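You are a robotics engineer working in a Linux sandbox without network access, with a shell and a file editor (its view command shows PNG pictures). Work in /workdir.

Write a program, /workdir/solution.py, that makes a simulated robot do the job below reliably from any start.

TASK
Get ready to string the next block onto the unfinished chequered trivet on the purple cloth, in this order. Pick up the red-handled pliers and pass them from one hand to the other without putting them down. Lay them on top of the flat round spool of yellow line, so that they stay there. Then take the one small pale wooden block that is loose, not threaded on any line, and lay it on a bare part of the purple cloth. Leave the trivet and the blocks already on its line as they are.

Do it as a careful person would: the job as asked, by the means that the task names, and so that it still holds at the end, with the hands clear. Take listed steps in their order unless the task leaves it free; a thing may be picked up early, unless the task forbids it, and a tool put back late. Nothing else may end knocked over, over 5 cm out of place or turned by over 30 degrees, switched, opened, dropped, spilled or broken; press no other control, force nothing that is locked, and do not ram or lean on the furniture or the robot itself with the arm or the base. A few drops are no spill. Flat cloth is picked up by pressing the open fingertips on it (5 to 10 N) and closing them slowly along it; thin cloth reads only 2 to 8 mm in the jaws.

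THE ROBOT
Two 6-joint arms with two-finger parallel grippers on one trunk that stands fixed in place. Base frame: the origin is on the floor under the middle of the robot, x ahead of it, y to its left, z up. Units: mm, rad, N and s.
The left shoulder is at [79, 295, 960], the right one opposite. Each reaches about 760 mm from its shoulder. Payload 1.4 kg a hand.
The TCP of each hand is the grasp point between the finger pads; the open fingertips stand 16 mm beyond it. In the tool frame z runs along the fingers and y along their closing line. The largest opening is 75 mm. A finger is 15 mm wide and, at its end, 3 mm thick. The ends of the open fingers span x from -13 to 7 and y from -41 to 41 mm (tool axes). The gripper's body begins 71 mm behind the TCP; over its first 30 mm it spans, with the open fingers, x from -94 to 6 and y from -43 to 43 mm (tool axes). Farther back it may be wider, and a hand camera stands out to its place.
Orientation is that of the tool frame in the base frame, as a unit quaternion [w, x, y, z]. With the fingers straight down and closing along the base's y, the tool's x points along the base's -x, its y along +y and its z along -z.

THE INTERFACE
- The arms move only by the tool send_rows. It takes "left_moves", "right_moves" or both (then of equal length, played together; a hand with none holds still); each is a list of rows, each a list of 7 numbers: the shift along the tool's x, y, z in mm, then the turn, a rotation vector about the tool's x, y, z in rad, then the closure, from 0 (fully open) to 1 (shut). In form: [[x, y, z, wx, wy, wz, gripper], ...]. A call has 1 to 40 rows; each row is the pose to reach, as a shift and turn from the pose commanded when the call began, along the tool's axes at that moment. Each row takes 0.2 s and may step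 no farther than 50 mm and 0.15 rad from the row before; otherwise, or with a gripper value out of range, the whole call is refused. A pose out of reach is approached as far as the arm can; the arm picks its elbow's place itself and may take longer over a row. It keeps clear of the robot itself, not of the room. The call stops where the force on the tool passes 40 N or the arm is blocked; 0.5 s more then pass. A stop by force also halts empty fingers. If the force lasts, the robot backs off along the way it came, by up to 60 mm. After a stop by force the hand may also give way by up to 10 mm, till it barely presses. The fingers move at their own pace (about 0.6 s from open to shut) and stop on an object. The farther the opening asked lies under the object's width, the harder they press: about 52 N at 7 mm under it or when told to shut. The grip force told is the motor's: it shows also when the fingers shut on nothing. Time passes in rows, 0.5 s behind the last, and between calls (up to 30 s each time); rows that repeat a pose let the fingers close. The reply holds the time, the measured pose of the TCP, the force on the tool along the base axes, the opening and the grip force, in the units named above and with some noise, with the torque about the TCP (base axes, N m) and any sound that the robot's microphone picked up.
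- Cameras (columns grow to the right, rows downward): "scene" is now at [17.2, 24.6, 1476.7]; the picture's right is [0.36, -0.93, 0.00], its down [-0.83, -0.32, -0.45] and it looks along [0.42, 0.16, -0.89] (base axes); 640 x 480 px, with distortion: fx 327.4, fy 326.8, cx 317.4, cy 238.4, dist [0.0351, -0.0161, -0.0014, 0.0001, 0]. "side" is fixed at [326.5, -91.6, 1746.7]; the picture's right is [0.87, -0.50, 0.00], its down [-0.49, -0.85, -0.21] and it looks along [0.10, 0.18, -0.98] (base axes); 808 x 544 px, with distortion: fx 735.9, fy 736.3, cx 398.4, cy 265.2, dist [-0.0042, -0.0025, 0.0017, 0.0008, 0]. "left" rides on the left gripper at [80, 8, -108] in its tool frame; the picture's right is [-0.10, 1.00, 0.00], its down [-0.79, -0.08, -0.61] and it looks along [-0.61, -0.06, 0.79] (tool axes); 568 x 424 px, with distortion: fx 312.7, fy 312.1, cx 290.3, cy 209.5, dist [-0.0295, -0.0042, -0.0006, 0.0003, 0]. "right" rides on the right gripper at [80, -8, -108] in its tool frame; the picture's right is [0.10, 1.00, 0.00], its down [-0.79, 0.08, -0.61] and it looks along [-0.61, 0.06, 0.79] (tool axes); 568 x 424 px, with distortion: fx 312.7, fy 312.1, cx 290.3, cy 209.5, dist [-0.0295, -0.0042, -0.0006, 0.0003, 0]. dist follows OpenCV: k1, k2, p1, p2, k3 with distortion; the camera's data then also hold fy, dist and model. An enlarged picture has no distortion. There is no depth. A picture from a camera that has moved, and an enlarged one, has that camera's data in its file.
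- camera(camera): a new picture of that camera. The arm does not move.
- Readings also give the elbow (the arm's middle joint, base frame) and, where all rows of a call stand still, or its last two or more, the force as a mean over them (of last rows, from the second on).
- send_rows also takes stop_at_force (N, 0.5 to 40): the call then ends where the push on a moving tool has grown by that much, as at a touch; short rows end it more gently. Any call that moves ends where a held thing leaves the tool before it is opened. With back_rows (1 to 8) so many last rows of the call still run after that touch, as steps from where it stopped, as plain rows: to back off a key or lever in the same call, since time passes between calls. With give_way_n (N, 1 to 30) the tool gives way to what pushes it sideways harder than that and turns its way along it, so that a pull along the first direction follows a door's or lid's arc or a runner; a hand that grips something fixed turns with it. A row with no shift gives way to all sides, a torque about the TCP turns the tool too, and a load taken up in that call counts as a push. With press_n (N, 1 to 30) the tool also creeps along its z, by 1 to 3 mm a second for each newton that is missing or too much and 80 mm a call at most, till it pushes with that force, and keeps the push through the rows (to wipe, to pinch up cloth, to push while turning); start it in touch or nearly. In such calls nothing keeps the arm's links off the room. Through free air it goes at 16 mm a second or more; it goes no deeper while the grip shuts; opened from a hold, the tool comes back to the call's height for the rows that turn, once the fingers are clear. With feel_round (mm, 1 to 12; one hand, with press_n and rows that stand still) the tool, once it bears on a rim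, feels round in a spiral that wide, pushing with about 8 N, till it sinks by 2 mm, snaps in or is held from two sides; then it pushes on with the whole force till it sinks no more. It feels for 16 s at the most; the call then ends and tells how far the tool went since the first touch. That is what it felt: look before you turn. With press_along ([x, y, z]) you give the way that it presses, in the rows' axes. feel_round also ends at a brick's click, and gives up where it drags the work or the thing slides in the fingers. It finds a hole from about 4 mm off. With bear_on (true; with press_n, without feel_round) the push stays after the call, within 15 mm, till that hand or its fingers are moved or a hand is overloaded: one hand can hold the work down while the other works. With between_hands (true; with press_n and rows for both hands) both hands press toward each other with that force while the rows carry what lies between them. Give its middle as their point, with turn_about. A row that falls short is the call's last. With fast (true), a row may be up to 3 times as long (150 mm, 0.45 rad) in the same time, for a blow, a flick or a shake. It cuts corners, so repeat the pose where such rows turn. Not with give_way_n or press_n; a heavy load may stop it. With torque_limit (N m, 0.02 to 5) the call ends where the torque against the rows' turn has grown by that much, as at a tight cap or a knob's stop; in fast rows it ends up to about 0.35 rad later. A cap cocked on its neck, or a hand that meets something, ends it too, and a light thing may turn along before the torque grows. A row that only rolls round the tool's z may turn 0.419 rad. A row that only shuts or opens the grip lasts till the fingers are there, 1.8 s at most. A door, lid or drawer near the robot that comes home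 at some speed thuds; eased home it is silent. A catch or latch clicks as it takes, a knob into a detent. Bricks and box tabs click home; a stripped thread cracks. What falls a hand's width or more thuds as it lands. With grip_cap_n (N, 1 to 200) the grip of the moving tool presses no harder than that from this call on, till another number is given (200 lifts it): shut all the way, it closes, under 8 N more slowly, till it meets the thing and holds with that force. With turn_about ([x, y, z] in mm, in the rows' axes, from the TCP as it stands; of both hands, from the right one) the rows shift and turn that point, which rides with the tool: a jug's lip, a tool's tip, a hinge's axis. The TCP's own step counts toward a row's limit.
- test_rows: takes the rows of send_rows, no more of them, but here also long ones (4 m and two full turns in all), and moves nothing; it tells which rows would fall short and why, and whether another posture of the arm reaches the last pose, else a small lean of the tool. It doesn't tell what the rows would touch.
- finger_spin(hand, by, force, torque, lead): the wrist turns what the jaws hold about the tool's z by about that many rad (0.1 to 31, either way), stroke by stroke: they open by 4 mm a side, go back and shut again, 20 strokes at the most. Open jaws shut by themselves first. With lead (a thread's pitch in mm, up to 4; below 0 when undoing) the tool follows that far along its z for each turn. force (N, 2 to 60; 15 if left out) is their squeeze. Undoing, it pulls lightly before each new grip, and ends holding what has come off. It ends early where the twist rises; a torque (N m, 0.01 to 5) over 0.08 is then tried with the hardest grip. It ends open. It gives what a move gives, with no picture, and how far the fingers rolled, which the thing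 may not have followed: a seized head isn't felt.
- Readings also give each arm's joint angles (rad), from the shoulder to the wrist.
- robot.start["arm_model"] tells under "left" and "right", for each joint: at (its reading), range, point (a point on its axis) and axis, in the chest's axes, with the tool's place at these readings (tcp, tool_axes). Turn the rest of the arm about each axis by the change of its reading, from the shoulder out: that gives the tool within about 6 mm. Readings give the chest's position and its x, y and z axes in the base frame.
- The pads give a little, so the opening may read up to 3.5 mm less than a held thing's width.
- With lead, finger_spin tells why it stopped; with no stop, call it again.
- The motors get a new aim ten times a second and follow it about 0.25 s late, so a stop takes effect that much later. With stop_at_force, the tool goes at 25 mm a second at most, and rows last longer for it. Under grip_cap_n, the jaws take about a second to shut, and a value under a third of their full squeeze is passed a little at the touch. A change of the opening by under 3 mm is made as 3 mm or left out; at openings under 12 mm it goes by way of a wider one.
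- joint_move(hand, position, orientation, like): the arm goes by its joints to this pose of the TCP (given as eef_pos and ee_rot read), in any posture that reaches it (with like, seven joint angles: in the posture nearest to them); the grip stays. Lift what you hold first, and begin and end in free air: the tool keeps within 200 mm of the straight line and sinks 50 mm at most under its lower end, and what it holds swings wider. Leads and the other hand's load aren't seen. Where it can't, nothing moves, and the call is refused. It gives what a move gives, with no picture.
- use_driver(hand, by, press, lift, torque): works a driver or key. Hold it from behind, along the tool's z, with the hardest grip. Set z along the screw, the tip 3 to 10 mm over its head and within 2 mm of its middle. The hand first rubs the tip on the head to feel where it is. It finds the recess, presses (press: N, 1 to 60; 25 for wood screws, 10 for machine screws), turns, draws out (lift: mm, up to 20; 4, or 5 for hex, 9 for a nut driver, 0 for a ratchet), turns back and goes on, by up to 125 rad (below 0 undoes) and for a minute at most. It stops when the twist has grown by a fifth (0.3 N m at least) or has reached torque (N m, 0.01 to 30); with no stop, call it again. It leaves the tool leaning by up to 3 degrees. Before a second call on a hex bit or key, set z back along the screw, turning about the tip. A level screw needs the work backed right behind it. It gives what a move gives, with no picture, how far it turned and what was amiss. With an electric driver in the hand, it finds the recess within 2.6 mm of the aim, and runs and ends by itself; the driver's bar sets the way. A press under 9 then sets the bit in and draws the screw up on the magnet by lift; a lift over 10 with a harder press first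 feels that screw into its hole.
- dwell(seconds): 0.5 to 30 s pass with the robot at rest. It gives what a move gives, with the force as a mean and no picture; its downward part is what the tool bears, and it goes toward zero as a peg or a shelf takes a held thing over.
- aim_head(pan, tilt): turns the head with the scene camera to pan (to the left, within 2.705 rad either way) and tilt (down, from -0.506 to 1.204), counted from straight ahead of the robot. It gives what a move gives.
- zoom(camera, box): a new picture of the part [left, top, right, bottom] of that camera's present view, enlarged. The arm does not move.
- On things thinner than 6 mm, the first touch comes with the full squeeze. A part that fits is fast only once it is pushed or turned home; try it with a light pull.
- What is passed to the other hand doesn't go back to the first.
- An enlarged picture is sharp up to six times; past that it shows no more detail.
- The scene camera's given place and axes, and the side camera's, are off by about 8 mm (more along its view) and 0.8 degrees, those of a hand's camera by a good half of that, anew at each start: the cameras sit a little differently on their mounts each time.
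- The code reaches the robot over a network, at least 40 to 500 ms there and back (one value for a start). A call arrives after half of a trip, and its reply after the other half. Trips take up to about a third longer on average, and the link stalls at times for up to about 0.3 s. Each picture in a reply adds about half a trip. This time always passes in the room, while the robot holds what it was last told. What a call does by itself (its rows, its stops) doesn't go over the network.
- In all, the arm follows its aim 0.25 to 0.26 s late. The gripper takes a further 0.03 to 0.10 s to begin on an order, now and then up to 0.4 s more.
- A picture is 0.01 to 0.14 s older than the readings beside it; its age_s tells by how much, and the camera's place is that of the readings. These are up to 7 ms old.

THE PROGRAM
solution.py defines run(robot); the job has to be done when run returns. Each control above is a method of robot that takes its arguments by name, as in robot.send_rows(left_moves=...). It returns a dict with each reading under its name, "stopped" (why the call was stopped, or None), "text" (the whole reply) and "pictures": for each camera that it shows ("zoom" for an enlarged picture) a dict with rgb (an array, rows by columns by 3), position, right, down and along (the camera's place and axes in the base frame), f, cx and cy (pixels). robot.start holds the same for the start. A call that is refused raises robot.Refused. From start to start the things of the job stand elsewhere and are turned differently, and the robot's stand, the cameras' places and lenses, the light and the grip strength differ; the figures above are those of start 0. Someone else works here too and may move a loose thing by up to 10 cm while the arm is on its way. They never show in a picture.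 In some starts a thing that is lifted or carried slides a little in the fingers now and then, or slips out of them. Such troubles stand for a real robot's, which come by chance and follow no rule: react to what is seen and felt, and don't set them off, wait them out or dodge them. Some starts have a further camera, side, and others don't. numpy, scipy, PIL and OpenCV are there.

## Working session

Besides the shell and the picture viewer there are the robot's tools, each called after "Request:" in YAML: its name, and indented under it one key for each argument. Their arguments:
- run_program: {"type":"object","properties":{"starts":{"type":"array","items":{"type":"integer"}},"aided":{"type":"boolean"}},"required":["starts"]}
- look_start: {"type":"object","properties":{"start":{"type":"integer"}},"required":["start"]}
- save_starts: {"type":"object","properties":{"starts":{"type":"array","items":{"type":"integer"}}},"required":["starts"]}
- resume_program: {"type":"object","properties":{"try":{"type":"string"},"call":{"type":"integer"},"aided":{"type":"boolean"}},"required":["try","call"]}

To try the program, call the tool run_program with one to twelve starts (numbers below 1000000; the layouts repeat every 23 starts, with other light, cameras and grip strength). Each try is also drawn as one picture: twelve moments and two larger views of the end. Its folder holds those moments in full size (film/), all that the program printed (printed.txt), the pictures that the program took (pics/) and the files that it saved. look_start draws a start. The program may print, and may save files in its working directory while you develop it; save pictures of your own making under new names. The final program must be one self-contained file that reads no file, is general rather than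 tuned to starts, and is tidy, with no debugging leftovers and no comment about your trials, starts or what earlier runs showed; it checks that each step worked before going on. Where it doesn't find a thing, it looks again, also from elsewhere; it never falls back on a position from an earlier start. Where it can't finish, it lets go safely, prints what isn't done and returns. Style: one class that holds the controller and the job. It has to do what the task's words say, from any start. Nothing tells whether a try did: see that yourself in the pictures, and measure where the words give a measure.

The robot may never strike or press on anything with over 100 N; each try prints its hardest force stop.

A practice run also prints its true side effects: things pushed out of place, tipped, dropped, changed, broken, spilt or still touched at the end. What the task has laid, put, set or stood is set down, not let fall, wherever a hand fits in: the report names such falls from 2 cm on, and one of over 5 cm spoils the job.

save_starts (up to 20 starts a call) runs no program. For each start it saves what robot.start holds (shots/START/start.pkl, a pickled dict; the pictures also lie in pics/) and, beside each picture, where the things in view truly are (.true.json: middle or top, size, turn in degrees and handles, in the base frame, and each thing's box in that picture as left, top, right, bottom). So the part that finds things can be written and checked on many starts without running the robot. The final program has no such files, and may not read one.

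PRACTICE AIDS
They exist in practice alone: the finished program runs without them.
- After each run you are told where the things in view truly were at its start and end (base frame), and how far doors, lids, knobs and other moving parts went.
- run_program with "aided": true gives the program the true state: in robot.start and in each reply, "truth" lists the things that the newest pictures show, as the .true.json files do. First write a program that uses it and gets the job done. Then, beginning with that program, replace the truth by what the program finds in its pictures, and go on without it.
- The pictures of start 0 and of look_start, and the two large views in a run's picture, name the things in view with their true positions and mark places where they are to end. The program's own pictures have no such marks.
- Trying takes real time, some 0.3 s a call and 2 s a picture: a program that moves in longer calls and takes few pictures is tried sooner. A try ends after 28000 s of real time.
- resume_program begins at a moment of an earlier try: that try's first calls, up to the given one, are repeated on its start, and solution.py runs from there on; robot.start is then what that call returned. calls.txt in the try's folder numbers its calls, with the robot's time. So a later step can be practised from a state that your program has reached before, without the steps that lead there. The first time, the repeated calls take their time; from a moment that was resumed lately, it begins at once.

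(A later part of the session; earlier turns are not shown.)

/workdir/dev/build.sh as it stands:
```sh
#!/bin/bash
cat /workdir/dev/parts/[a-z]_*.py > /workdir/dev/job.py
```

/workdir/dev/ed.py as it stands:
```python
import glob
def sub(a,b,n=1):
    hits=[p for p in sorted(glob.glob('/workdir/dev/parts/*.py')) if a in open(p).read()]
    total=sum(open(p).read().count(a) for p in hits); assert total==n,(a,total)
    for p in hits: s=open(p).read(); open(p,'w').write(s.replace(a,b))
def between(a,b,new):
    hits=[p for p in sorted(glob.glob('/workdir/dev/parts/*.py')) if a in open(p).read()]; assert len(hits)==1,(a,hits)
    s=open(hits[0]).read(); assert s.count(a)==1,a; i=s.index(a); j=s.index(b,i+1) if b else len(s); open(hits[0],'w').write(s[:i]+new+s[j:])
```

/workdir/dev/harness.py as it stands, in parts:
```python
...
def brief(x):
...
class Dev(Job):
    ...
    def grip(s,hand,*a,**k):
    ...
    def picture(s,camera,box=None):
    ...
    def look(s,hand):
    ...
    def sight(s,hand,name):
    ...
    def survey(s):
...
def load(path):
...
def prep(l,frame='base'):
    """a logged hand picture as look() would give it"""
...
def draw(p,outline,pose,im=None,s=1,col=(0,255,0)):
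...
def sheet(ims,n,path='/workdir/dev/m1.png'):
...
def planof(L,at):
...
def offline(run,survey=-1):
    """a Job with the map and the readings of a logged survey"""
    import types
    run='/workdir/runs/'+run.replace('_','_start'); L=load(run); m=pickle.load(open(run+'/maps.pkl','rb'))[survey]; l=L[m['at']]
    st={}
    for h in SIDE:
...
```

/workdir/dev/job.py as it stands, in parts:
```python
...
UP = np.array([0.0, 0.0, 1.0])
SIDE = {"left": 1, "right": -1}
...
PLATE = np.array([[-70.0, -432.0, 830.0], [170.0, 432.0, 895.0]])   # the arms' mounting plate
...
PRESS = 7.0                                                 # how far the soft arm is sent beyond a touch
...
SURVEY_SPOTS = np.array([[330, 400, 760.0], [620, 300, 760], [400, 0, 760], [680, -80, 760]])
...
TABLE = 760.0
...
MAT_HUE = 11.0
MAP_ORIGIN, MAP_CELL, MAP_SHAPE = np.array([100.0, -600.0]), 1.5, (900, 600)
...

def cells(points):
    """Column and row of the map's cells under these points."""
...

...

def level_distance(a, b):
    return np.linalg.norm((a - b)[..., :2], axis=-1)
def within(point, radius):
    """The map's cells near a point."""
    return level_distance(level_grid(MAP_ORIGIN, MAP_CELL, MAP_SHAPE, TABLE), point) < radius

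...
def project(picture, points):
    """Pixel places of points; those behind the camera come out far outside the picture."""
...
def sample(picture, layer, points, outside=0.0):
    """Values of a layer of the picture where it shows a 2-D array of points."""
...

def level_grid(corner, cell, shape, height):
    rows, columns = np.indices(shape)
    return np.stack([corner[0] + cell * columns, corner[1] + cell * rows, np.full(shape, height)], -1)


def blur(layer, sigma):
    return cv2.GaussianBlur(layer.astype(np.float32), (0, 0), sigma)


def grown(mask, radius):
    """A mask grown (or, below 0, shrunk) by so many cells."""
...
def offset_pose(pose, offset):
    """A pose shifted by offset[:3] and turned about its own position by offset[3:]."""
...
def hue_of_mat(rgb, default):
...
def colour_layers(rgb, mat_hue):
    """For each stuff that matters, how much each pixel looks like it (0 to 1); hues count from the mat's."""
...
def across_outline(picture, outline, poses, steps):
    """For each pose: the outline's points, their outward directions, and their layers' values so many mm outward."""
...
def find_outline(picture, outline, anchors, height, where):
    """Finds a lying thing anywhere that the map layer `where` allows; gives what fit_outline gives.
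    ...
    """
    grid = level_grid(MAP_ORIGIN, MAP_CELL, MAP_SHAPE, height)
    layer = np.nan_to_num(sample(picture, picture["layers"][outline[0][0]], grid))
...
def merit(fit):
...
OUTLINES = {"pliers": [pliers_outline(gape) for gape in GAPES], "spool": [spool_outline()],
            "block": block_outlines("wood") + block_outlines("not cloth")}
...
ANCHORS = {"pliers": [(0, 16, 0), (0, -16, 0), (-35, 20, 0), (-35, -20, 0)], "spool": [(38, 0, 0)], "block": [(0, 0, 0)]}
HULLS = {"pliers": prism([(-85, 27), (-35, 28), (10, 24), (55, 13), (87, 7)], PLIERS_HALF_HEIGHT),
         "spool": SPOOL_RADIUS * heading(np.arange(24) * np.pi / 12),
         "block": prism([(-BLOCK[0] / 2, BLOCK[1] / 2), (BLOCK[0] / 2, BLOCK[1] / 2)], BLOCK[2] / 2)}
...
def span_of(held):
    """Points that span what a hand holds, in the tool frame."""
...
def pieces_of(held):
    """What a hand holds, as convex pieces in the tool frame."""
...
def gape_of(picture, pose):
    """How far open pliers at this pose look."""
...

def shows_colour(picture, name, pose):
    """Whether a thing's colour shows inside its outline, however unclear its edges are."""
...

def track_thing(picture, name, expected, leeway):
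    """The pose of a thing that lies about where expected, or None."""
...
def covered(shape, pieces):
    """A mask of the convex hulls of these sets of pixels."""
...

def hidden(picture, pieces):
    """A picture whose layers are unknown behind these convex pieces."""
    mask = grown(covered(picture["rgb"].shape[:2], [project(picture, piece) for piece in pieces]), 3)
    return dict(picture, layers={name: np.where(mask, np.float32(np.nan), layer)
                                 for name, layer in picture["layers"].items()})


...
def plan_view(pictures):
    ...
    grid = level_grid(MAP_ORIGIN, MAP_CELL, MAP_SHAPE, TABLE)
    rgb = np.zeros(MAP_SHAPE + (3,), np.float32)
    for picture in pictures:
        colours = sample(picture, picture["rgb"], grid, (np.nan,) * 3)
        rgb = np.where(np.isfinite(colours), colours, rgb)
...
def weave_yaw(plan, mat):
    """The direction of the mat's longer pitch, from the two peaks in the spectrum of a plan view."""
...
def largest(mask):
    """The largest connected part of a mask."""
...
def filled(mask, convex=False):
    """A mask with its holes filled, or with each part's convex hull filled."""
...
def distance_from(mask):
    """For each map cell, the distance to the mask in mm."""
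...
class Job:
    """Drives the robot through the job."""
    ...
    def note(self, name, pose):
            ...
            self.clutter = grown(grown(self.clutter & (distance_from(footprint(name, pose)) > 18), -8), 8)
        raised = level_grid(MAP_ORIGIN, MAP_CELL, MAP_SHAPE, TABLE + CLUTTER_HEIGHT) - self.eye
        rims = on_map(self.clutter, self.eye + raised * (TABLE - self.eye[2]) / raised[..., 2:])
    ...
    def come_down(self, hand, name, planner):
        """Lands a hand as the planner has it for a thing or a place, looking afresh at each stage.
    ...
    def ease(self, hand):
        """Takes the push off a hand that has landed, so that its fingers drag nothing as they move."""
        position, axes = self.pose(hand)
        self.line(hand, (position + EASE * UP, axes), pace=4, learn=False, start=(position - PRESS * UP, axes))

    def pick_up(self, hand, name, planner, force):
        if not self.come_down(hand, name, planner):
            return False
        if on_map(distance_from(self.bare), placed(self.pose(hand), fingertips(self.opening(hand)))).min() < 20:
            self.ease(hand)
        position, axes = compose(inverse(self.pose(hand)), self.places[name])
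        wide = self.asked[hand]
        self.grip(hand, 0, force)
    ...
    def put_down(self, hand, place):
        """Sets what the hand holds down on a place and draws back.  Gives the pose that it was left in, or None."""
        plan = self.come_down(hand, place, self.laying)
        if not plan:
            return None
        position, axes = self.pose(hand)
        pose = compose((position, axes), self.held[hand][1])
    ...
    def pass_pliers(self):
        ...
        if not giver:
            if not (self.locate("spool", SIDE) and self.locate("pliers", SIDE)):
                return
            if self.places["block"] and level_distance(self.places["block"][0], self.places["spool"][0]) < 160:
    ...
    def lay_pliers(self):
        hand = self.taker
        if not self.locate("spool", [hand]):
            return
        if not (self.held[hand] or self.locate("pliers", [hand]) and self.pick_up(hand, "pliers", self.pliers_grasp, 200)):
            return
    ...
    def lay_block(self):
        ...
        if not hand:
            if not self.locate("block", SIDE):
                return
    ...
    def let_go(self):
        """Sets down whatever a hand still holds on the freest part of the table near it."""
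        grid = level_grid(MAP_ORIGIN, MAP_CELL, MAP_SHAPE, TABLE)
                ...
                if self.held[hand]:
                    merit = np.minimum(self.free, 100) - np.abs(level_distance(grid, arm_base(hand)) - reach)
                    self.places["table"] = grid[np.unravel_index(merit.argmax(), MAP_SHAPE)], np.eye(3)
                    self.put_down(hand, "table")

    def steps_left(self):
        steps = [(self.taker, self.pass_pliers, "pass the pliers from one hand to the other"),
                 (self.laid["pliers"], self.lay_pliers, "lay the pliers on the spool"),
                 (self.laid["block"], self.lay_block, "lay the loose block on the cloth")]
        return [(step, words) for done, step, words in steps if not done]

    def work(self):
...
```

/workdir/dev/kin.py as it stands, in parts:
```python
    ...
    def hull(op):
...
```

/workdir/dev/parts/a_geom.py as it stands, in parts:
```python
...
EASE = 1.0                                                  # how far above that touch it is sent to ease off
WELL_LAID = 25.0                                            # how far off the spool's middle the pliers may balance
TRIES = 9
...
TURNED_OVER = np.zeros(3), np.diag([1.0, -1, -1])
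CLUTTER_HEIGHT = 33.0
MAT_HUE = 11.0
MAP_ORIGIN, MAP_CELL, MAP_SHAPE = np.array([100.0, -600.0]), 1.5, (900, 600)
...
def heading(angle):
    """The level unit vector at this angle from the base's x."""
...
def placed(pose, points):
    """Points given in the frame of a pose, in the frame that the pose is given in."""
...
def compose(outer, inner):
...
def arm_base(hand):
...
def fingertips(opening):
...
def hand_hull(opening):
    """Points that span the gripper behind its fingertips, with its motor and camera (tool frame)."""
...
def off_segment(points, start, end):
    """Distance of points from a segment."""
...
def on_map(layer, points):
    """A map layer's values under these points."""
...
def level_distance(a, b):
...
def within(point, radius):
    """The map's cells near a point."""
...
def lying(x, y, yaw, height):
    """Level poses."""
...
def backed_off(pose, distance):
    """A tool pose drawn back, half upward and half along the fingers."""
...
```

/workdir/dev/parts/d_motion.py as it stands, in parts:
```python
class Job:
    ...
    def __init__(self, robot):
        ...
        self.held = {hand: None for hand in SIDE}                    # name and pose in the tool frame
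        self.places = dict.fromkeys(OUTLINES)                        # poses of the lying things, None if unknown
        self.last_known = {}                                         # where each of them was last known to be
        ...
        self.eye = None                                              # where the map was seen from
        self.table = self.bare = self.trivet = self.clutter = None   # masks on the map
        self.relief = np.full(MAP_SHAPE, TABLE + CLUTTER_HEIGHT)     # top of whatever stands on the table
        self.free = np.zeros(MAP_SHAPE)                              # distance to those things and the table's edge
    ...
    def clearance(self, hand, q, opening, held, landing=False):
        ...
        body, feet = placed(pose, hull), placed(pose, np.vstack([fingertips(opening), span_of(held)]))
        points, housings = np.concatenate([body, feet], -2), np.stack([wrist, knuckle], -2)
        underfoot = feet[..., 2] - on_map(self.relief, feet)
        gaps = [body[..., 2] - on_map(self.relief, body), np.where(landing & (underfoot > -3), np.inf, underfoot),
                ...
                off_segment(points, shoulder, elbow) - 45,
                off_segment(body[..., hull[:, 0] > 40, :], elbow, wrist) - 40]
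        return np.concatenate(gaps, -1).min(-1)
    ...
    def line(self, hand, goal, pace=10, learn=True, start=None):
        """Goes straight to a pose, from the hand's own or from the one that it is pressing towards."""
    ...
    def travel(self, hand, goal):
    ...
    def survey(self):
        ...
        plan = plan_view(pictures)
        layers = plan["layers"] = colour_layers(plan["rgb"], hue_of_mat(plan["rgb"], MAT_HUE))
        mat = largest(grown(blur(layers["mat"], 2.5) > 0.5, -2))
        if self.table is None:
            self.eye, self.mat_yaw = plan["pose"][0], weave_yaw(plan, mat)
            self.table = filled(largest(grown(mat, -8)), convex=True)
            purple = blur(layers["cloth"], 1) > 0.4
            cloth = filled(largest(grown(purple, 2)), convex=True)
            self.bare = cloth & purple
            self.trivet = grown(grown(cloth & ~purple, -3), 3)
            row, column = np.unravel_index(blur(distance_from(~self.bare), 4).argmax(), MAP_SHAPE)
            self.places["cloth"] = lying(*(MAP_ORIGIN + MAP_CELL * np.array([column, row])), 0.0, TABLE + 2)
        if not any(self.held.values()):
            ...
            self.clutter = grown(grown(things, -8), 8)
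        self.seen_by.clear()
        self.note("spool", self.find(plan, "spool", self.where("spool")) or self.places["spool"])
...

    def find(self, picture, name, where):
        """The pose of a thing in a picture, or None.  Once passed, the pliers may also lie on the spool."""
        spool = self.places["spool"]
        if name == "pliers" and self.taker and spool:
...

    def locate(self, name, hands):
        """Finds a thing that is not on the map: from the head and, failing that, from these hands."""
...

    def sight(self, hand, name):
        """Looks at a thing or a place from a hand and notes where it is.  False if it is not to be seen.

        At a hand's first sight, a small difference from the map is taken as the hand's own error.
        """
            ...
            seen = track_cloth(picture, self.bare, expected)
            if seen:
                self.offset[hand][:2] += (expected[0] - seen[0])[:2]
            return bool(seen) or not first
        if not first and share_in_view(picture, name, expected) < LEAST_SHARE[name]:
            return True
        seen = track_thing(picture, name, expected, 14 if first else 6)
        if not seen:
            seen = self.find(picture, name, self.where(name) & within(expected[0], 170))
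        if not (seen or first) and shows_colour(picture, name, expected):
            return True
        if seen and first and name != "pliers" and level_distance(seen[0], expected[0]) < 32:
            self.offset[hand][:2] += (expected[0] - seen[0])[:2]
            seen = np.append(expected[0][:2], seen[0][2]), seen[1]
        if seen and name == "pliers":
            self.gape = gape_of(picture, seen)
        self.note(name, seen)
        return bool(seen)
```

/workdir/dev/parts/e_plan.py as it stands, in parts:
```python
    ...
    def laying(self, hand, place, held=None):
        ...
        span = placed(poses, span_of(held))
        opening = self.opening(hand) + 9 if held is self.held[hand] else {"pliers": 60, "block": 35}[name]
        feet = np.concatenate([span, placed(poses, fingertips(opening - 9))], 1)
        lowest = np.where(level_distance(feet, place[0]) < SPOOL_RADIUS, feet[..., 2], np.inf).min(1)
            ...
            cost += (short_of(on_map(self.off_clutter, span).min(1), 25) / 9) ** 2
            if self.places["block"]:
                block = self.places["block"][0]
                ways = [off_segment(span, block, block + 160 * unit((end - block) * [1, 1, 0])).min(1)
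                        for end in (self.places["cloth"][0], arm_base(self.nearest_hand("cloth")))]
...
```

View /workdir/dev/m1.png

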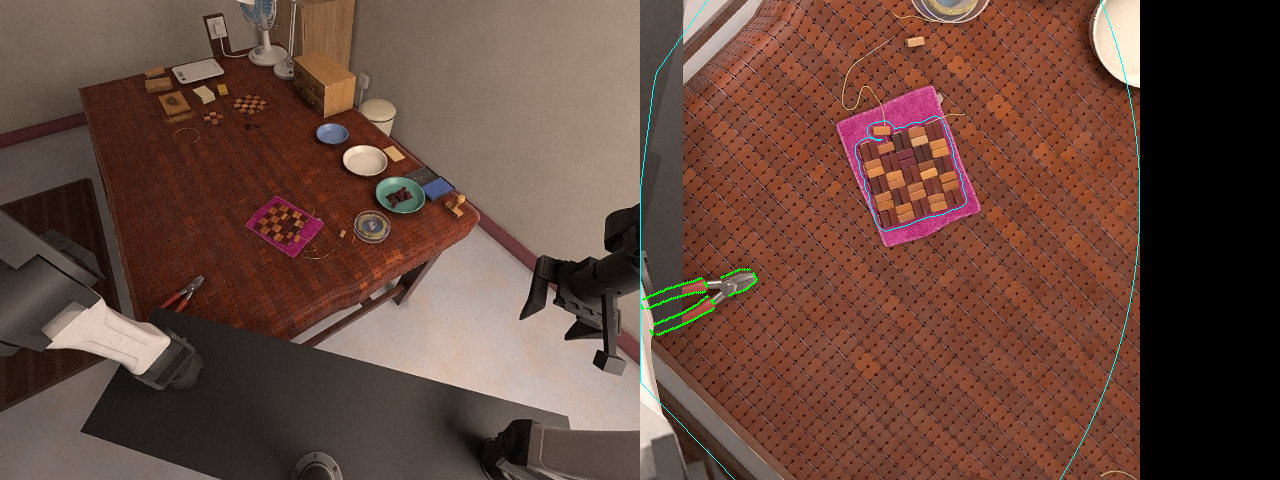

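```bash
cd /workdir; python - <<'E'
import sys; sys.path.insert(0,'/workdir/dev')
from ed import *
between('def shows_colour(','def track_thing(','''def seems_there(picture, name, pose):
    """Whether a thing seems to be in its place, however unclear its edges are."""
    if name == "spool":
        disc = pose[0] + np.array([0.2, 0.4, 0.6])[:, None, None] * HULLS[name]
        mat = sample(picture, picture["layers"]["mat"], disc, np.nan)
        return np.nansum(mat) <= 0.4 * np.isfinite(mat).sum()
    inside = across_outline(picture, OUTLINES[name][0], (pose[0][None], pose[1][None]), [-3.0])[2]
    return np.nansum(inside) > {"pliers": 0.7, "block": 0.35}[name] * np.isfinite(inside).sum()


''')
sub('shows_colour(picture, name, expected)','seems_there(picture, name, expected)')
sub('''def hidden(picture, pieces):
    """A picture whose layers are unknown behind these convex pieces."""
    mask = grown(covered(picture["rgb"].shape[:2], [project(picture, piece) for piece in pieces]), 3)
    return dict(picture, layers={name: np.where(mask, np.float32(np.nan), layer)
                                 for name, layer in picture["layers"].items()})
''','''def masked(picture, mask):
    """A picture whose layers are unknown under a mask."""
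    return dict(picture, layers={name: np.where(mask, np.float32(np.nan), layer)
                                 for name, layer in picture["layers"].items()})


def hidden(picture, pieces):
    """A picture whose layers are unknown behind these convex pieces."""
    return masked(picture, grown(covered(picture["rgb"].shape[:2], [project(picture, piece) for piece in pieces]), 3))
''')
sub('''        points, housings = np.concatenate([body, feet], -2), np.stack([wrist, knuckle], -2)
''','''        points = np.concatenate([body, feet], -2) - self.offset[hand][:3] * [1, 1, 0]
        housings = np.stack([wrist, knuckle], -2)
''')
sub('''off_segment(body[..., hull[:, 0] > 40, :], elbow, wrist) - 40]''','''off_segment(points[..., np.flatnonzero(hull[:, 0] > 40), :], elbow, wrist) - 40]''')
sub('''dict.fromkeys(OUTLINES)                        # poses''','''dict.fromkeys([*OUTLINES, "cloth"])            # poses''')
sub('''        self.table = self.bare = self.trivet = self.clutter = None   # masks on the map
''','''        self.table = self.bare = self.trivet = self.clutter = np.zeros(MAP_SHAPE, bool)   # masks on the map
''')
between('''        layers = plan["layers"] = colour_layers(plan["rgb"]''','''        self.seen_by.clear()''','''        plan["layers"] = colour_layers(plan["rgb"], hue_of_mat(plan["rgb"], MAT_HUE))
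        mat = largest(grown(blur(plan["layers"]["mat"], 2.5) > 0.5, -2))
        if self.eye is None:
            self.eye, self.mat_yaw = plan["pose"][0], weave_yaw(plan, mat)
            self.table = filled(largest(grown(mat, -8)), convex=True)
        plan = masked(plan, ~grown(self.table, 9))
        self.places["cloth"] = self.places["cloth"] or self.find_cloth(plan)
        if not any(self.held.values()):
            things = filled(grown(self.table, -14) & ~grown(mat, 2)) & ~grown(self.bare | self.trivet, 6)
            self.clutter = grown(grown(things, -8), 8)
''')
between('''    def find(self, picture, name, where):''','''        spool = self.places["spool"]''','''    def find_cloth(self, picture):
        """Maps the cloth and what lies on it, if all of it is in view.  Gives its barest spot, or None."""
        grid = level_grid(MAP_ORIGIN, MAP_CELL, MAP_SHAPE, TABLE)
        purple = blur(np.nan_to_num(sample(picture, picture["layers"]["cloth"], grid)), 1) > 0.4
        cloth = filled(largest(grown(purple, 2)), convex=True)
        if cloth.sum() * MAP_CELL ** 2 < 0.85 * CLOTH_AREA:
            return None
        self.bare, self.trivet = cloth & purple, grown(grown(cloth & ~purple, -3), 3)
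        return grid[np.unravel_index(blur(distance_from(~self.bare), 4).argmax(), MAP_SHAPE)] + 2 * UP, np.eye(3)

    def find(self, picture, name, where):
        """The pose of a thing in a picture, or None.  Once passed, the pliers may also lie on the spool."""
        if name == "cloth":
            return self.find_cloth(picture)
''')
sub('''CLUTTER_HEIGHT = 33.0
''','''CLOTH_AREA = 197.0 * 157.0
CLUTTER_HEIGHT = 33.0
''')
between('''    def locate(self''','''    def sight(self''','''    def locate(self, name):
        """Finds a thing that is not on the map: from the head and, failing that, from the hands."""
        if not self.places[name]:
            self.survey()
        spot = self.last_known.get(name, SURVEY_SPOTS[0])
        hands = sorted(SIDE, key=lambda side: level_distance(spot, arm_base(side)))
        for hand in [side for side in hands if self.held[side]] or hands:
            for spot, pose in self.lookouts(hand, name):
                if self.places[name]:
                    return True
                if self.travel(hand, pose):
                    self.note(name, self.find(self.look(hand), name, self.where(name) & within(spot, 220)))
            if not self.places[name]:
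                self.park(hand)
        return bool(self.places[name])

    def align(self, expected, seen):
        """Shifts the hands against the map, so that a thing seen from one of them is where the map has it."""
        for hand in SIDE:
            self.offset[hand][:2] += (expected[0] - seen[0])[:2]

''')
sub('''At a hand's first sight, a small difference from the map is taken as the hand's own error.''','''At a hand's first sight, a small difference from the map is put down to the cameras, not to the thing.''')
sub('''            if seen:
                self.offset[hand][:2] += (expected[0] - seen[0])[:2]
            return bool(seen) or not first
''','''            if seen:
                self.align(expected, seen)
            elif first:
                self.note(name, None)
            return bool(self.places[name])
''')
sub('''        if seen and first and name != "pliers" and level_distance(seen[0], expected[0]) < 32:
            self.offset[hand][:2] += (expected[0] - seen[0])[:2]
''','''        if seen and name == "pliers":
            self.gape = gape_of(picture, seen)
        if seen and first and level_distance(seen[0], expected[0]) < 34:
            self.align(expected, seen)
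''')
sub('''        if seen and name == "pliers":
            self.gape = gape_of(picture, seen)
        self.note(name, seen)''','''        self.note(name, seen)''')
sub('''            if self.places["block"]:
                block = self.places["block"][0]
''','''            if self.places["block"] and self.places["cloth"]:
                block = self.places["block"][0]
''')
sub('''            if not (self.locate("spool", SIDE) and self.locate("pliers", SIDE)):
''','''            if not self.locate("pliers"):
''')
sub('''        if not self.locate("spool", [hand]):
            return
        if not (self.held[hand] or self.locate("pliers", [hand]) and''','''        if not (self.held[hand] or self.locate("pliers") and''')
sub('self.locate("block", SIDE)','self.locate("block")')
sub('''            try:
                step()
''','''            try:
                if self.locate("cloth") and self.locate("spool"):
                    step()
''')
sub('''        position, axes = self.pose(hand)
        pose = compose((position, axes), self.held[hand][1])
        self.ease(hand)
        self.held[hand] = None
        self.grip(hand, plan[2])
        self.line(hand, backed_off((position, axes), 12), pace=4)
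        self.grip(hand, plan[2] + 12)
        self.rise(hand)
        return pose
''','''        pose = compose(self.pose(hand), self.held[hand][1])
        self.release(hand)
        return pose

    def release(self, hand):
        """Lets go of a load that has landed, opening only a little till the fingers are clear."""
        landed, opening = self.pose(hand), self.opening(hand)
        self.ease(hand)
        self.held[hand] = None
        self.grip(hand, opening + RELEASE)
        self.line(hand, backed_off(landed, 12), pace=4)
        self.grip(hand, opening + RELEASE + 12)
        self.rise(hand)
''')
sub('''        plan = self.come_down(hand, place, self.laying)
        if not plan:
            return None
        pose =''','''        if not self.come_down(hand, place, self.laying):
            return None
        pose =''')
sub('opening = self.opening(hand) + 9 if','opening = self.opening(hand) + RELEASE if')
sub('fingertips(opening - 9)','fingertips(opening - RELEASE)')
sub('WELL_LAID = 25.0 ','RELEASE = 9.0                                               # how far the fingers open to let go\nWELL_LAID = 25.0 ')
sub('''                    self.put_down(hand, "table")
''','''                    self.put_down(hand, "table")
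            if self.held[hand]:
                position, axes = self.pose(hand)
                feet = placed((position, axes), np.vstack([span_of(self.held[hand]), hand_hull(self.opening(hand))]))
                drop = (feet[:, 2] - on_map(self.relief, feet)).min() + PRESS
                self.line(hand, (position - drop * UP, axes), pace=5, learn=False)
                self.release(hand)
''')
sub('''on the freest part of the table near it."""''','''on the freest part of the table near it or, failing that, below it."""''')
E
dev/build.sh; cat > dev/t16.py <<'E'
import sys; sys.path.insert(0,'/workdir/dev')
from harness import *
import glob,types
# replay the first survey of logged runs
for run in sorted(glob.glob('/workdir/runs/'+sys.argv[1]+'*')):
    L=load(run); l=L[2]; j=offline(run.split('/')[-1].replace('start',''),0)
    k=Job(j.robot); pics=iter([x['pic'] for x in L[2:7]]); k.picture=lambda *a:next(pics); k.park=lambda h:0; k.robot.aim_head=lambda **a:k.state
    k.survey(); T=l['T']
    print(run[-11:],{n:brief(v) for n,v in k.places.items()},'area %.2f'%((k.bare|k.trivet).sum()*2.25/CLOTH_AREA),np.degrees(k.gape),T['pliers']['centre'])
E
python dev/t16.py 019
```

```text
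/019_start1 {'pliers': '[227.8 412.2 768. ]@50', 'spool': '[ 488.2 -103.5  782. ]@-90', 'block': '[616.7  78.5 764. ]@75', 'cloth': '[509.5 118.5 762. ]@0'} area 1.12 0.0 [231.0, 412.0, 768.0]
019_start18 {'pliers': '[222.1 472.1 768. ]@40', 'spool': '[546.6 -34.4 782. ]@-50', 'block': '[730.1 106.5 764. ]@123', 'cloth': '[550. 162. 762.]@0'} area 1.15 0.0 [227.0, 465.0, 768.0]
019_start19 {'pliers': '[282.7 378.2 768. ]@-176', 'spool': '[519.  -72.3 782. ]@20', 'block': '[609.4  52.1 764. ]@37', 'cloth': '[508.  133.5 762. ]@0'} area 1.11 0.0 [285.0, 385.0, 768.0]
/019_start2 {'pliers': '[268.1 309.2 768. ]@122', 'spool': '[589.6 -79.8 782. ]@40', 'block': '[643.9 107.6 764. ]@44', 'cloth': '[574.  115.5 762. ]@0'} area 1.10 0.0 [277.0, 325.0, 768.0]
019_start20 {'pliers': '[341.4 367.9 768. ]@155', 'spool': '[559.3 -90.2 782. ]@50', 'block': '[723.9 144.7 764. ]@72', 'cloth': '[586.  130.5 762. ]@0'} area 1.10 0.0 [333.0, 372.0, 768.0]
019_start21 {'pliers': '[315.6 419.9 768. ]@138', 'spool': '[482.2  16.2 782. ]@60', 'block': '[666.6  80.9 764. ]@0', 'cloth': '[499.  199.5 762. ]@0'} area 1.07 0.0 [324.0, 428.0, 768.0]
019_start22 {'pliers': 'None', 'spool': '[555.7 -21.5 782. ]@90', 'block': '[509.2  61.7 764. ]@-11', 'cloth': '[512.5 162.  762. ]@0'} area 1.04 0.0 [206.0, 435.0, 768.0]
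```

```bash
cd /workdir; python - <<'E'
import sys; sys.path.insert(0,'/workdir/dev')
from harness import *
ims=[]
for run in ('019_22','019_18'):
    j=offline(run,0); L=j.L; p=planof(L,j.at)
    mat = largest(grown(blur(p["layers"]["mat"], 2.5) > 0.5, -2))
    off=grown(largest(grown(~filled(grown(mat,2)),-30)),30)
    f=find_outline(masked(p,off),OUTLINES['pliers'][0],ANCHORS['pliers'],768,j.where('pliers')); print(brief(f[0]),f[1:],merit(f))
    im=draw(p,OUTLINES['pliers'][0],f[0])
    for m,c in ((j.table,(255,255,0)),(off,(0,0,255))): cv2.drawContours(im,cv2.findContours(m.astype(np.uint8),1,1)[0],-1,c,1)
    ims.append(im[200:900])
sheet(ims,2)
E
```

```text
[186.3 440.1 768. ]@-22 (np.float64(0.6326753282975691), np.float64(0.6404494382022472)) 0.5063179492373988
[222.1 472.1 768. ]@40 (np.float64(0.8189328043793257), np.float64(0.7303370786516854)) 0.6998580191143279
```

View /workdir/dev/m1.png

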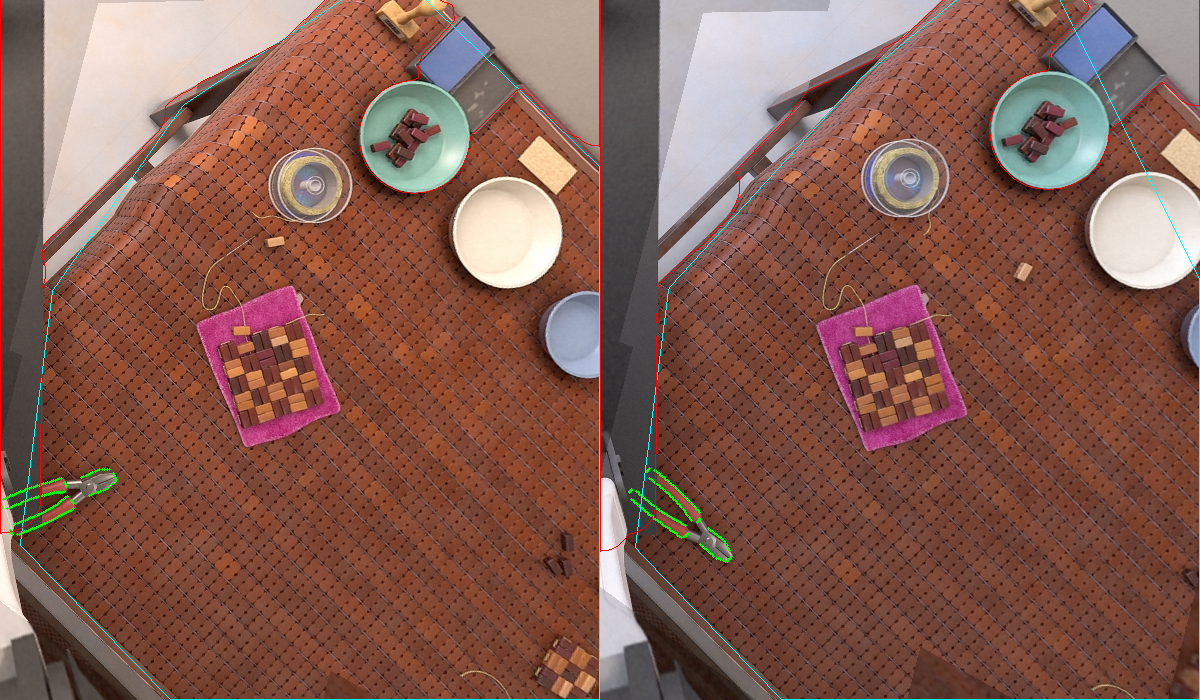

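```bash
cd /workdir; python - <<'E'
import sys; sys.path.insert(0,'/workdir/dev')
from ed import *
sub('''        plan = masked(plan, ~grown(self.table, 9))
''','''        plan = masked(plan, ~grown(grown(mat, 16), -14) & (MAP_GRID[..., 0] < PLATE[1, 0] + 50))   # the plate hides that
''')
sub('''    return level_distance(level_grid(MAP_ORIGIN, MAP_CELL, MAP_SHAPE, TABLE), point) < radius''','''    return level_distance(MAP_GRID, point) < radius''')
sub('''def level_grid(corner, cell, shape, height):
    rows, columns = np.indices(shape)
    return np.stack([corner[0] + cell * columns, corner[1] + cell * rows, np.full(shape, height)], -1)


''','')
sub('''def cells(points):''','''def level_grid(corner, cell, shape, height):
    rows, columns = np.indices(shape)
    return np.stack([corner[0] + cell * columns, corner[1] + cell * rows, np.full(shape, height)], -1)


MAP_GRID = level_grid(MAP_ORIGIN, MAP_CELL, MAP_SHAPE, TABLE)


def cells(points):''')
sub('''    grid = level_grid(MAP_ORIGIN, MAP_CELL, MAP_SHAPE, TABLE)
    rgb = np.zeros''','''    rgb = np.zeros''')
sub('picture["rgb"], grid, (np.nan,) * 3)','picture["rgb"], MAP_GRID, (np.nan,) * 3)')
sub('''        grid = level_grid(MAP_ORIGIN, MAP_CELL, MAP_SHAPE, TABLE)
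        purple = blur(np.nan_to_num(sample(picture, picture["layers"]["cloth"], grid)), 1) > 0.4''','''        purple = blur(np.nan_to_num(sample(picture, picture["layers"]["cloth"], MAP_GRID)), 1) > 0.4''')
sub('''return grid[np.unravel_index(blur(distance_from(~self.bare), 4).argmax(), MAP_SHAPE)] + 2 * UP, np.eye(3)''','''return best_spot(blur(distance_from(~self.bare), 4)) + 2 * UP, np.eye(3)''')
sub('''        grid = level_grid(MAP_ORIGIN, MAP_CELL, MAP_SHAPE, TABLE)
        for hand in SIDE:''','''        for hand in SIDE:''')
sub('''                    merit = np.minimum(self.free, 100) - np.abs(level_distance(grid, arm_base(hand)) - reach)
                    self.places["table"] = grid[np.unravel_index(merit.argmax(), MAP_SHAPE)], np.eye(3)
''','''                    off_reach = np.abs(level_distance(MAP_GRID, arm_base(hand)) - reach)
                    self.places["table"] = best_spot(np.minimum(self.free, 100) - off_reach), np.eye(3)
''')
sub('''def level_distance(''','''def best_spot(layer):
    """The point of the table where a map layer is greatest."""
    return MAP_GRID[np.unravel_index(layer.argmax(), MAP_SHAPE)]


def level_distance(''')
sub('raised = level_grid(MAP_ORIGIN, MAP_CELL, MAP_SHAPE, TABLE + CLUTTER_HEIGHT) - self.eye','raised = MAP_GRID + CLUTTER_HEIGHT * UP - self.eye')
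sub('grid = level_grid(MAP_ORIGIN, MAP_CELL, MAP_SHAPE, height)','grid = MAP_GRID + (height - TABLE) * UP')
E
dev/build.sh; python dev/t16.py 019_start[12][28]; python - <<'E'
import sys; sys.path.insert(0,'/workdir/dev')
from harness import *
import glob
# seems_there(spool): at the true place and 70 mm beside it
for run in sorted(glob.glob('/workdir/runs/01[79]_start*')):
    L=load(run); out=[]
    for i,l in enumerate(L):
        h=l['cam']
        if h in SIDE and l['tag'].endswith('lay_pliers/put_down') and l['held'][h] and l['places']['spool'] and len(out)<4:
            p=prep(l,'tool'); p=hidden(p,pieces_of(l['held'][h])); p['pose']=compose(offset_pose(l['reading'][h],l['offset'][h]),p['pose']); e=l['places']['spool']
            f=lambda c:np.nanmean(sample(p,p['layers']['mat'],c+np.array([.2,.4,.6])[:,None,None]*HULLS['spool'],np.nan))
            out.append('%.2f/%.2f'%(f(e[0]),f(e[0]+[-80,0,0])))
    print(run[-10:],out)
E
awk 'length>120' dev/job.py | wc -l; awk 'length>120{print FILENAME": "FNR": "length}' dev/parts/*.py
```

```text
019_start18 {'pliers': '[222.1 472.2 768. ]@40', 'spool': '[546.6 -34.4 782. ]@-50', 'block': '[730.1 106.5 764. ]@123', 'cloth': '[550. 162. 762.]@0'} area 1.15 0.0 [227.0, 465.0, 768.0]
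019_start22 {'pliers': '[186.1 440.1 768. ]@-22', 'spool': '[555.7 -21.5 782. ]@90', 'block': '[509.2  61.7 764. ]@-11', 'cloth': '[512.5 162.  762. ]@0'} area 1.04 0.0 [206.0, 435.0, 768.0]
017_start0 ['0.01/0.71', '0.00/0.83', '0.00/0.88', '0.00/0.90']
17_start12 ['0.05/0.78', '0.00/0.78', '0.00/0.80', '0.00/0.72']
17_start13 ['0.00/0.74', '0.00/0.61', '0.01/0.68', '0.00/0.71']
17_start15 ['0.00/0.80', '0.00/0.80', '0.00/0.83', '0.00/0.78']
019_start1 ['0.00/1.00', '0.00/0.92', '0.00/0.01', '0.00/nan']
19_start18 ['0.00/0.86', '0.00/0.94', '0.00/0.95', '0.00/0.96']
19_start19 ['0.04/0.62', '0.00/0.58', '0.00/0.60', '0.00/0.76']
019_start2 ['0.02/0.81', '0.00/0.74', '0.00/0.72', '0.00/0.76']
19_start20 ['0.00/1.00', '0.00/1.00', '0.00/1.00', '0.07/nan']
19_start21 ['0.01/0.88', '0.00/0.86', '0.01/0.84', '0.01/0.86']
19_start22 ['0.00/0.98', '0.00/0.96', '0.00/0.96', '0.00/0.90']
18
dev/parts/a_geom.py: 42: 121
dev/parts/c_see.py: 210: 121
dev/parts/c_see.py: 230: 127
dev/parts/d_motion.py: 89: 124
dev/parts/d_motion.py: 99: 125
dev/parts/d_motion.py: 250: 121
dev/parts/d_motion.py: 336: 131
dev/parts/e_plan.py: 19: 123
dev/parts/e_plan.py: 63: 123
dev/parts/e_plan.py: 86: 125
dev/parts/e_plan.py: 100: 128
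dev/parts/e_plan.py: 121: 124
dev/parts/e_plan.py: 126: 124
dev/parts/e_plan.py: 130: 123
dev/parts/e_plan.py: 138: 128
dev/parts/e_plan.py: 142: 124
dev/parts/f_job.py: 42: 122
dev/parts/f_job.py: 43: 127<stdin>:11: RuntimeWarning: Mean of empty slice
```

```bash
cd /workdir; cat > dev/t17.py <<'E'
import sys; sys.path.insert(0,'/workdir/dev')
from harness import *
j=offline('019_1',0); j.taker='right'; j.relief[:]=760
for d in range(520,741,40):
    s='%d '%d
    for a in range(0,181,30):
        az=np.radians(35); c=arm_base('right')+d*heading(az)
        cost,pose,op=j.pliers_grasp('right',lying(c[0],c[1],az+np.radians(a),768)); s+=' %6.1f'%cost
    print(s)
E
python dev/t17.py
```

```text
520     0.5    0.7    0.9    3.3    4.1    4.3    4.4
560     0.8    1.0    1.6    7.1    4.4    5.8    5.4
600     1.2    1.4    4.5   15.8    8.2    6.8    6.9
640     1.9    2.2    8.1    inf   13.7    8.7    8.0
680     2.7    4.4   16.2    inf   22.1   11.1   10.0
720    10.6   16.5    inf    inf    inf   17.2   11.3
```

```bash
cd /workdir; cat dev/build.sh; wc -l dev/parts/*.py; cat solution.py; cat dev/parts/f_job.py
```

```text
#!/bin/bash
cat /workdir/dev/parts/[a-z]_*.py > /workdir/dev/job.py
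  276 dev/parts/a_geom.py
   97 dev/parts/b_cam.py
  376 dev/parts/c_see.py
  390 dev/parts/d_motion.py
  146 dev/parts/e_plan.py
  242 dev/parts/f_job.py
 1527 total
import sys; sys.path.insert(0,'/workdir/dev')
from harness import dev_run as run

    # ------------------------------------------------------------------------------------------ taking and laying

    def holder(self, name):
        return next((hand for hand in SIDE if self.held[hand] and self.held[hand][0] == name), None)

    def come_down(self, hand, name, planner):
        """Lands a hand as the planner has it for a thing or a place, looking afresh at each stage.

        Gives the plan that was followed, or None with the hand up again.
        """
        self.park(OTHER[hand])
        sighted = False
        for _ in range(7):
            planned_for, held = self.places[name], self.held[hand]
            plan = cost, goal, opening, *_ = planner(hand, planned_for)
            if cost == np.inf:
                break
            if not held and opening != self.asked[hand]:
                self.grip(hand, opening)
            hover, (position, axes) = backed_off(goal, HOVER), self.pose(hand)
            if not sighted or np.linalg.norm(hover[0] - position) > 45 or angle_between(hover[1], axes) > 0.35:
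                sighted = self.travel(hand, hover) and self.sight(hand, name)
            elif self.descend(hand, name, goal):
                return plan
            else:
                sighted = self.rise(hand) and self.places[name] and self.sight(hand, name)
            if not sighted or bool(held) != bool(self.held[hand]):
                break
        self.rise(hand)
        return None

    def descend(self, hand, name, planned):
        """Goes down in stages, following the thing, till the hand bears lightly.  False if the plan no longer holds."""
        planned_for, held = self.places[name], self.held[hand]
        relative, goal = compose(inverse(planned_for), planned), planned
        for distance in (40, 18, -PRESS):
            aim = backed_off(goal, distance) if distance > 0 else (goal[0] + distance * UP, goal[1])
            if not (self.line(hand, aim, 8 if distance > 20 else 4, learn=distance > 0) and self.sight(hand, name)):
                return False
            place = self.places[name]
            goal = compose(place, relative)[0] if name == "pliers" else planned[0] + place[0] - planned_for[0], planned[1]
            if (level_distance(goal[0], planned[0]) > 14 or (name != "spool" and angle_between(place[1], planned_for[1]) > 0.3)
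                    or (held and not self.holds_as(hand, held))):
                return False
        miss = self.pose(hand)[0] - goal[0]
        return np.linalg.norm(miss[:2]) < 9 and miss[2] < 12

    def holds_as(self, hand, held):
        """Whether the hand still holds its load about as it did."""
        return bool(self.held[hand]) and np.abs(span_of(self.held[hand]) - span_of(held)).max() < 12

    def ease(self, hand):
        """Takes the push off a hand that has landed, so that its fingers drag nothing as they move."""
        position, axes = self.pose(hand)
        self.line(hand, (position + EASE * UP, axes), pace=4, learn=False, start=(position - PRESS * UP, axes))

    def pick_up(self, hand, name, planner, force):
        if not self.come_down(hand, name, planner):
            return False
        if on_map(distance_from(self.bare), placed(self.pose(hand), fingertips(self.opening(hand)))).min() < 20:
            self.ease(hand)
        position, axes = compose(inverse(self.pose(hand)), self.places[name])
        wide = self.asked[hand]
        self.grip(hand, 0, force)
        if self.opening(hand) < {"pliers": 18, "block": 3}[name]:
            self.grip(hand, wide)
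            self.rise(hand)
            return False
        self.held[hand] = name, (position - [0, placed((position, axes), HULLS[name]).mean(0)[1], 0], axes)
        self.note(name, None)
        self.rise(hand)
        if self.held[hand]:
            self.look(hand)
        return bool(self.held[hand])

    def put_down(self, hand, place):
        """Sets what the hand holds down on a place and draws back.  Gives the pose that it was left in, or None."""
        if not self.come_down(hand, place, self.laying):
            return None
        pose = compose(self.pose(hand), self.held[hand][1])
        self.release(hand)
        return pose

    def release(self, hand):
        """Lets go of a load that has landed, opening only a little till the fingers are clear."""
        landed, opening = self.pose(hand), self.opening(hand)
        self.ease(hand)
        self.held[hand] = None
        self.grip(hand, opening + RELEASE)
        self.line(hand, backed_off(landed, 12), pace=4)
        self.grip(hand, opening + RELEASE + 12)
        self.rise(hand)

    def hand_over(self, giver, taker):
        """The giver holds the pliers out; the taker grips them from their far face and draws them away."""
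        self.park(taker)
        self.grip(taker, FULL_OPENING)
        offered = self.held[giver][1]
        grip = self.taking(taker, pads_on(offered)[0], np.arcsin(offered[1][2, 0]))[1]
        if not self.travel(giver, self.meeting(giver, taker, grip)):
            return
        self.check_grip(giver, self.hand_picture(giver))
        if not self.held[giver]:
            return
        pliers = compose(compose(self.pose(giver), self.held[giver][1]), TURNED_OVER)
        stand_off = compose(pliers, backed_off(grip, STAND_OFF))
        if not self.travel(taker, stand_off):
            return
        seen = self.close_in(taker, grip, pliers)
        if seen:
            self.held[taker], self.held[giver], self.taker = ("pliers", seen), None, taker
            pliers = compose(self.pose(taker), seen)
        self.grip(giver if seen else taker, FULL_OPENING)
        self.line(taker, compose(pliers, backed_off(compose(inverse(pliers), self.pose(taker)), HOVER)), pace=7)
        self.check_grip(taker, self.hand_picture(taker))

    def close_in(self, taker, grip, pliers):
        """Comes up to offered pliers by the hand's own camera and grips them.  Gives their pose in it, or None."""
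        offer, spread = self.held[OTHER[taker]], np.repeat([15, 0.1], 3)
        pivot = pads_on(offer[1]) * [1, -1, -1]
        for distance in (55, 26, 0, 0, 0, 0):
            seen, match, _ = fit_held_pliers(self.hand_picture(taker), compose(inverse(self.pose(taker)), pliers),
                                             spread, pivot)[0]
            if match < 0.58 or not self.held[OTHER[taker]]:
                break
            pliers, spread = compose(self.pose(taker), seen), np.repeat([4, 0.03], 3)
            if (np.abs(inverse(seen)[0] - grip[0]) < [6, 4, 3]).all():
                self.grip(taker, 0)
                return seen if self.opening(taker) > (20 if grip[0][0] > 30 else 43) else None
            if not self.line(taker, compose(pliers, backed_off(grip, distance)), pace=6):
                break
        return None

    def pull_block(self):
        """Slides a block that is too far for a grasp nearer."""
        hand = min(SIDE, key=lambda side: self.block_pull(side, self.places["block"])[0])
        plan = self.come_down(hand, "block", self.block_pull)
        if not plan:
            return False
        (position, axes), way, block = self.pose(hand), plan[3], self.places["block"]
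        pressed = position - 1.5 * PRESS * UP
        self.line(hand, (pressed + way, axes), pace=4, learn=False, start=(pressed, axes))
        self.rise(hand)
        picture = self.look(hand)
        self.note("block", find_thing(picture, "block", self.where("block") & within(block[0] + way / 2, 110)))
        return bool(self.places["block"])

    def hand_for_block(self):
        """The hand that is to take the block, once it has been brought within easy reach; None if it is lost."""
        for pulls in range(5):
            cost, hand = min((self.block_grasp(side, self.places["block"])[0], side) for side in SIDE)
            if cost < 4.5 + 3 * pulls or not self.pull_block():
                break
        return hand if self.places["block"] else None

    # ------------------------------------------------------------------------------------------ the job

    def pass_pliers(self):
        giver = self.holder("pliers")
        if not giver:
            if not self.locate("pliers"):
                return
            if self.places["block"] and level_distance(self.places["block"][0], self.places["spool"][0]) < 160:
                self.hand_for_block()       # once on the spool, the pliers would be in the way of sliding it
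            giver = min(SIDE, key=lambda hand: self.pliers_grasp(hand, self.places["pliers"])[0]
                        + min(self.taking(OTHER[hand], 50, 0.2)[0], 100))
            if not self.pick_up(giver, "pliers", self.pliers_grasp, 200):
                return
        self.hand_over(giver, OTHER[giver])

    def lay_pliers(self):
        hand = self.taker
        if not (self.held[hand] or self.locate("pliers") and self.pick_up(hand, "pliers", self.pliers_grasp, 200)):
            return
        left_as = self.put_down(hand, "spool")
        if left_as:
            level = lying(*left_as[0][:2], yaw_of(left_as), self.places["spool"][0][2] + PLIERS_HALF_HEIGHT)
            pliers = track_thing(self.look(hand), "pliers", level, 8)
            self.laid["pliers"] = bool(pliers) and self.off_centre(pliers) < WELL_LAID
            self.note("pliers", pliers)
            self.survey()

    def lay_block(self):
        hand = self.holder("block")
        if not hand:
            if not self.locate("block"):
                return
            hand = self.hand_for_block()
            if not (hand and self.pick_up(hand, "block", self.block_grasp, 25)):
                return
        left_as = self.put_down(hand, "cloth")
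        if left_as:
            block = track_thing(self.look(hand), "block", lying(*left_as[0][:2], yaw_of(left_as), TABLE + 6), 6)
            self.survey()
            block = self.places["block"] or block
            self.laid["block"] = self.laid["pliers"] and bool(block) and on_map(self.bare, block[0])

    def let_go(self):
        """Sets down whatever a hand still holds on the freest part of the table near it or, failing that, below it."""
        for hand in SIDE:
            for reach in (430, 560):
                if self.held[hand]:
                    off_reach = np.abs(level_distance(MAP_GRID, arm_base(hand)) - reach)
                    self.places["table"] = best_spot(np.minimum(self.free, 100) - off_reach), np.eye(3)
                    self.put_down(hand, "table")
            if self.held[hand]:
                position, axes = self.pose(hand)
                feet = placed((position, axes), np.vstack([span_of(self.held[hand]), hand_hull(self.opening(hand))]))
                drop = (feet[:, 2] - on_map(self.relief, feet)).min() + PRESS
                self.line(hand, (position - drop * UP, axes), pace=5, learn=False)
                self.release(hand)

    def steps_left(self):
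        steps = [(self.taker, self.pass_pliers, "pass the pliers from one hand to the other"),
                 (self.laid["pliers"], self.lay_pliers, "lay the pliers on the spool"),
                 (self.laid["block"], self.lay_block, "lay the loose block on the cloth")]
        return [(step, words) for done, step, words in steps if not done]

    def work(self):
        for hand in SIDE:
            self.hand_picture(hand)
        tries = {}
        while self.steps_left():
            step, words = self.steps_left()[0]
            tries[words] = tries.get(words, 0) + 1
            if tries[words] > TRIES:
                break
            try:
                if self.locate("cloth") and self.locate("spool"):
                    step()
            except self.robot.Refused as refusal:
                print("A call was refused:", refusal)
        self.let_go()
        for hand in SIDE:
            self.park(hand)
        for _, words in self.steps_left():
            print("Not done:", words)


def run(robot):
    Job(robot).work()
```

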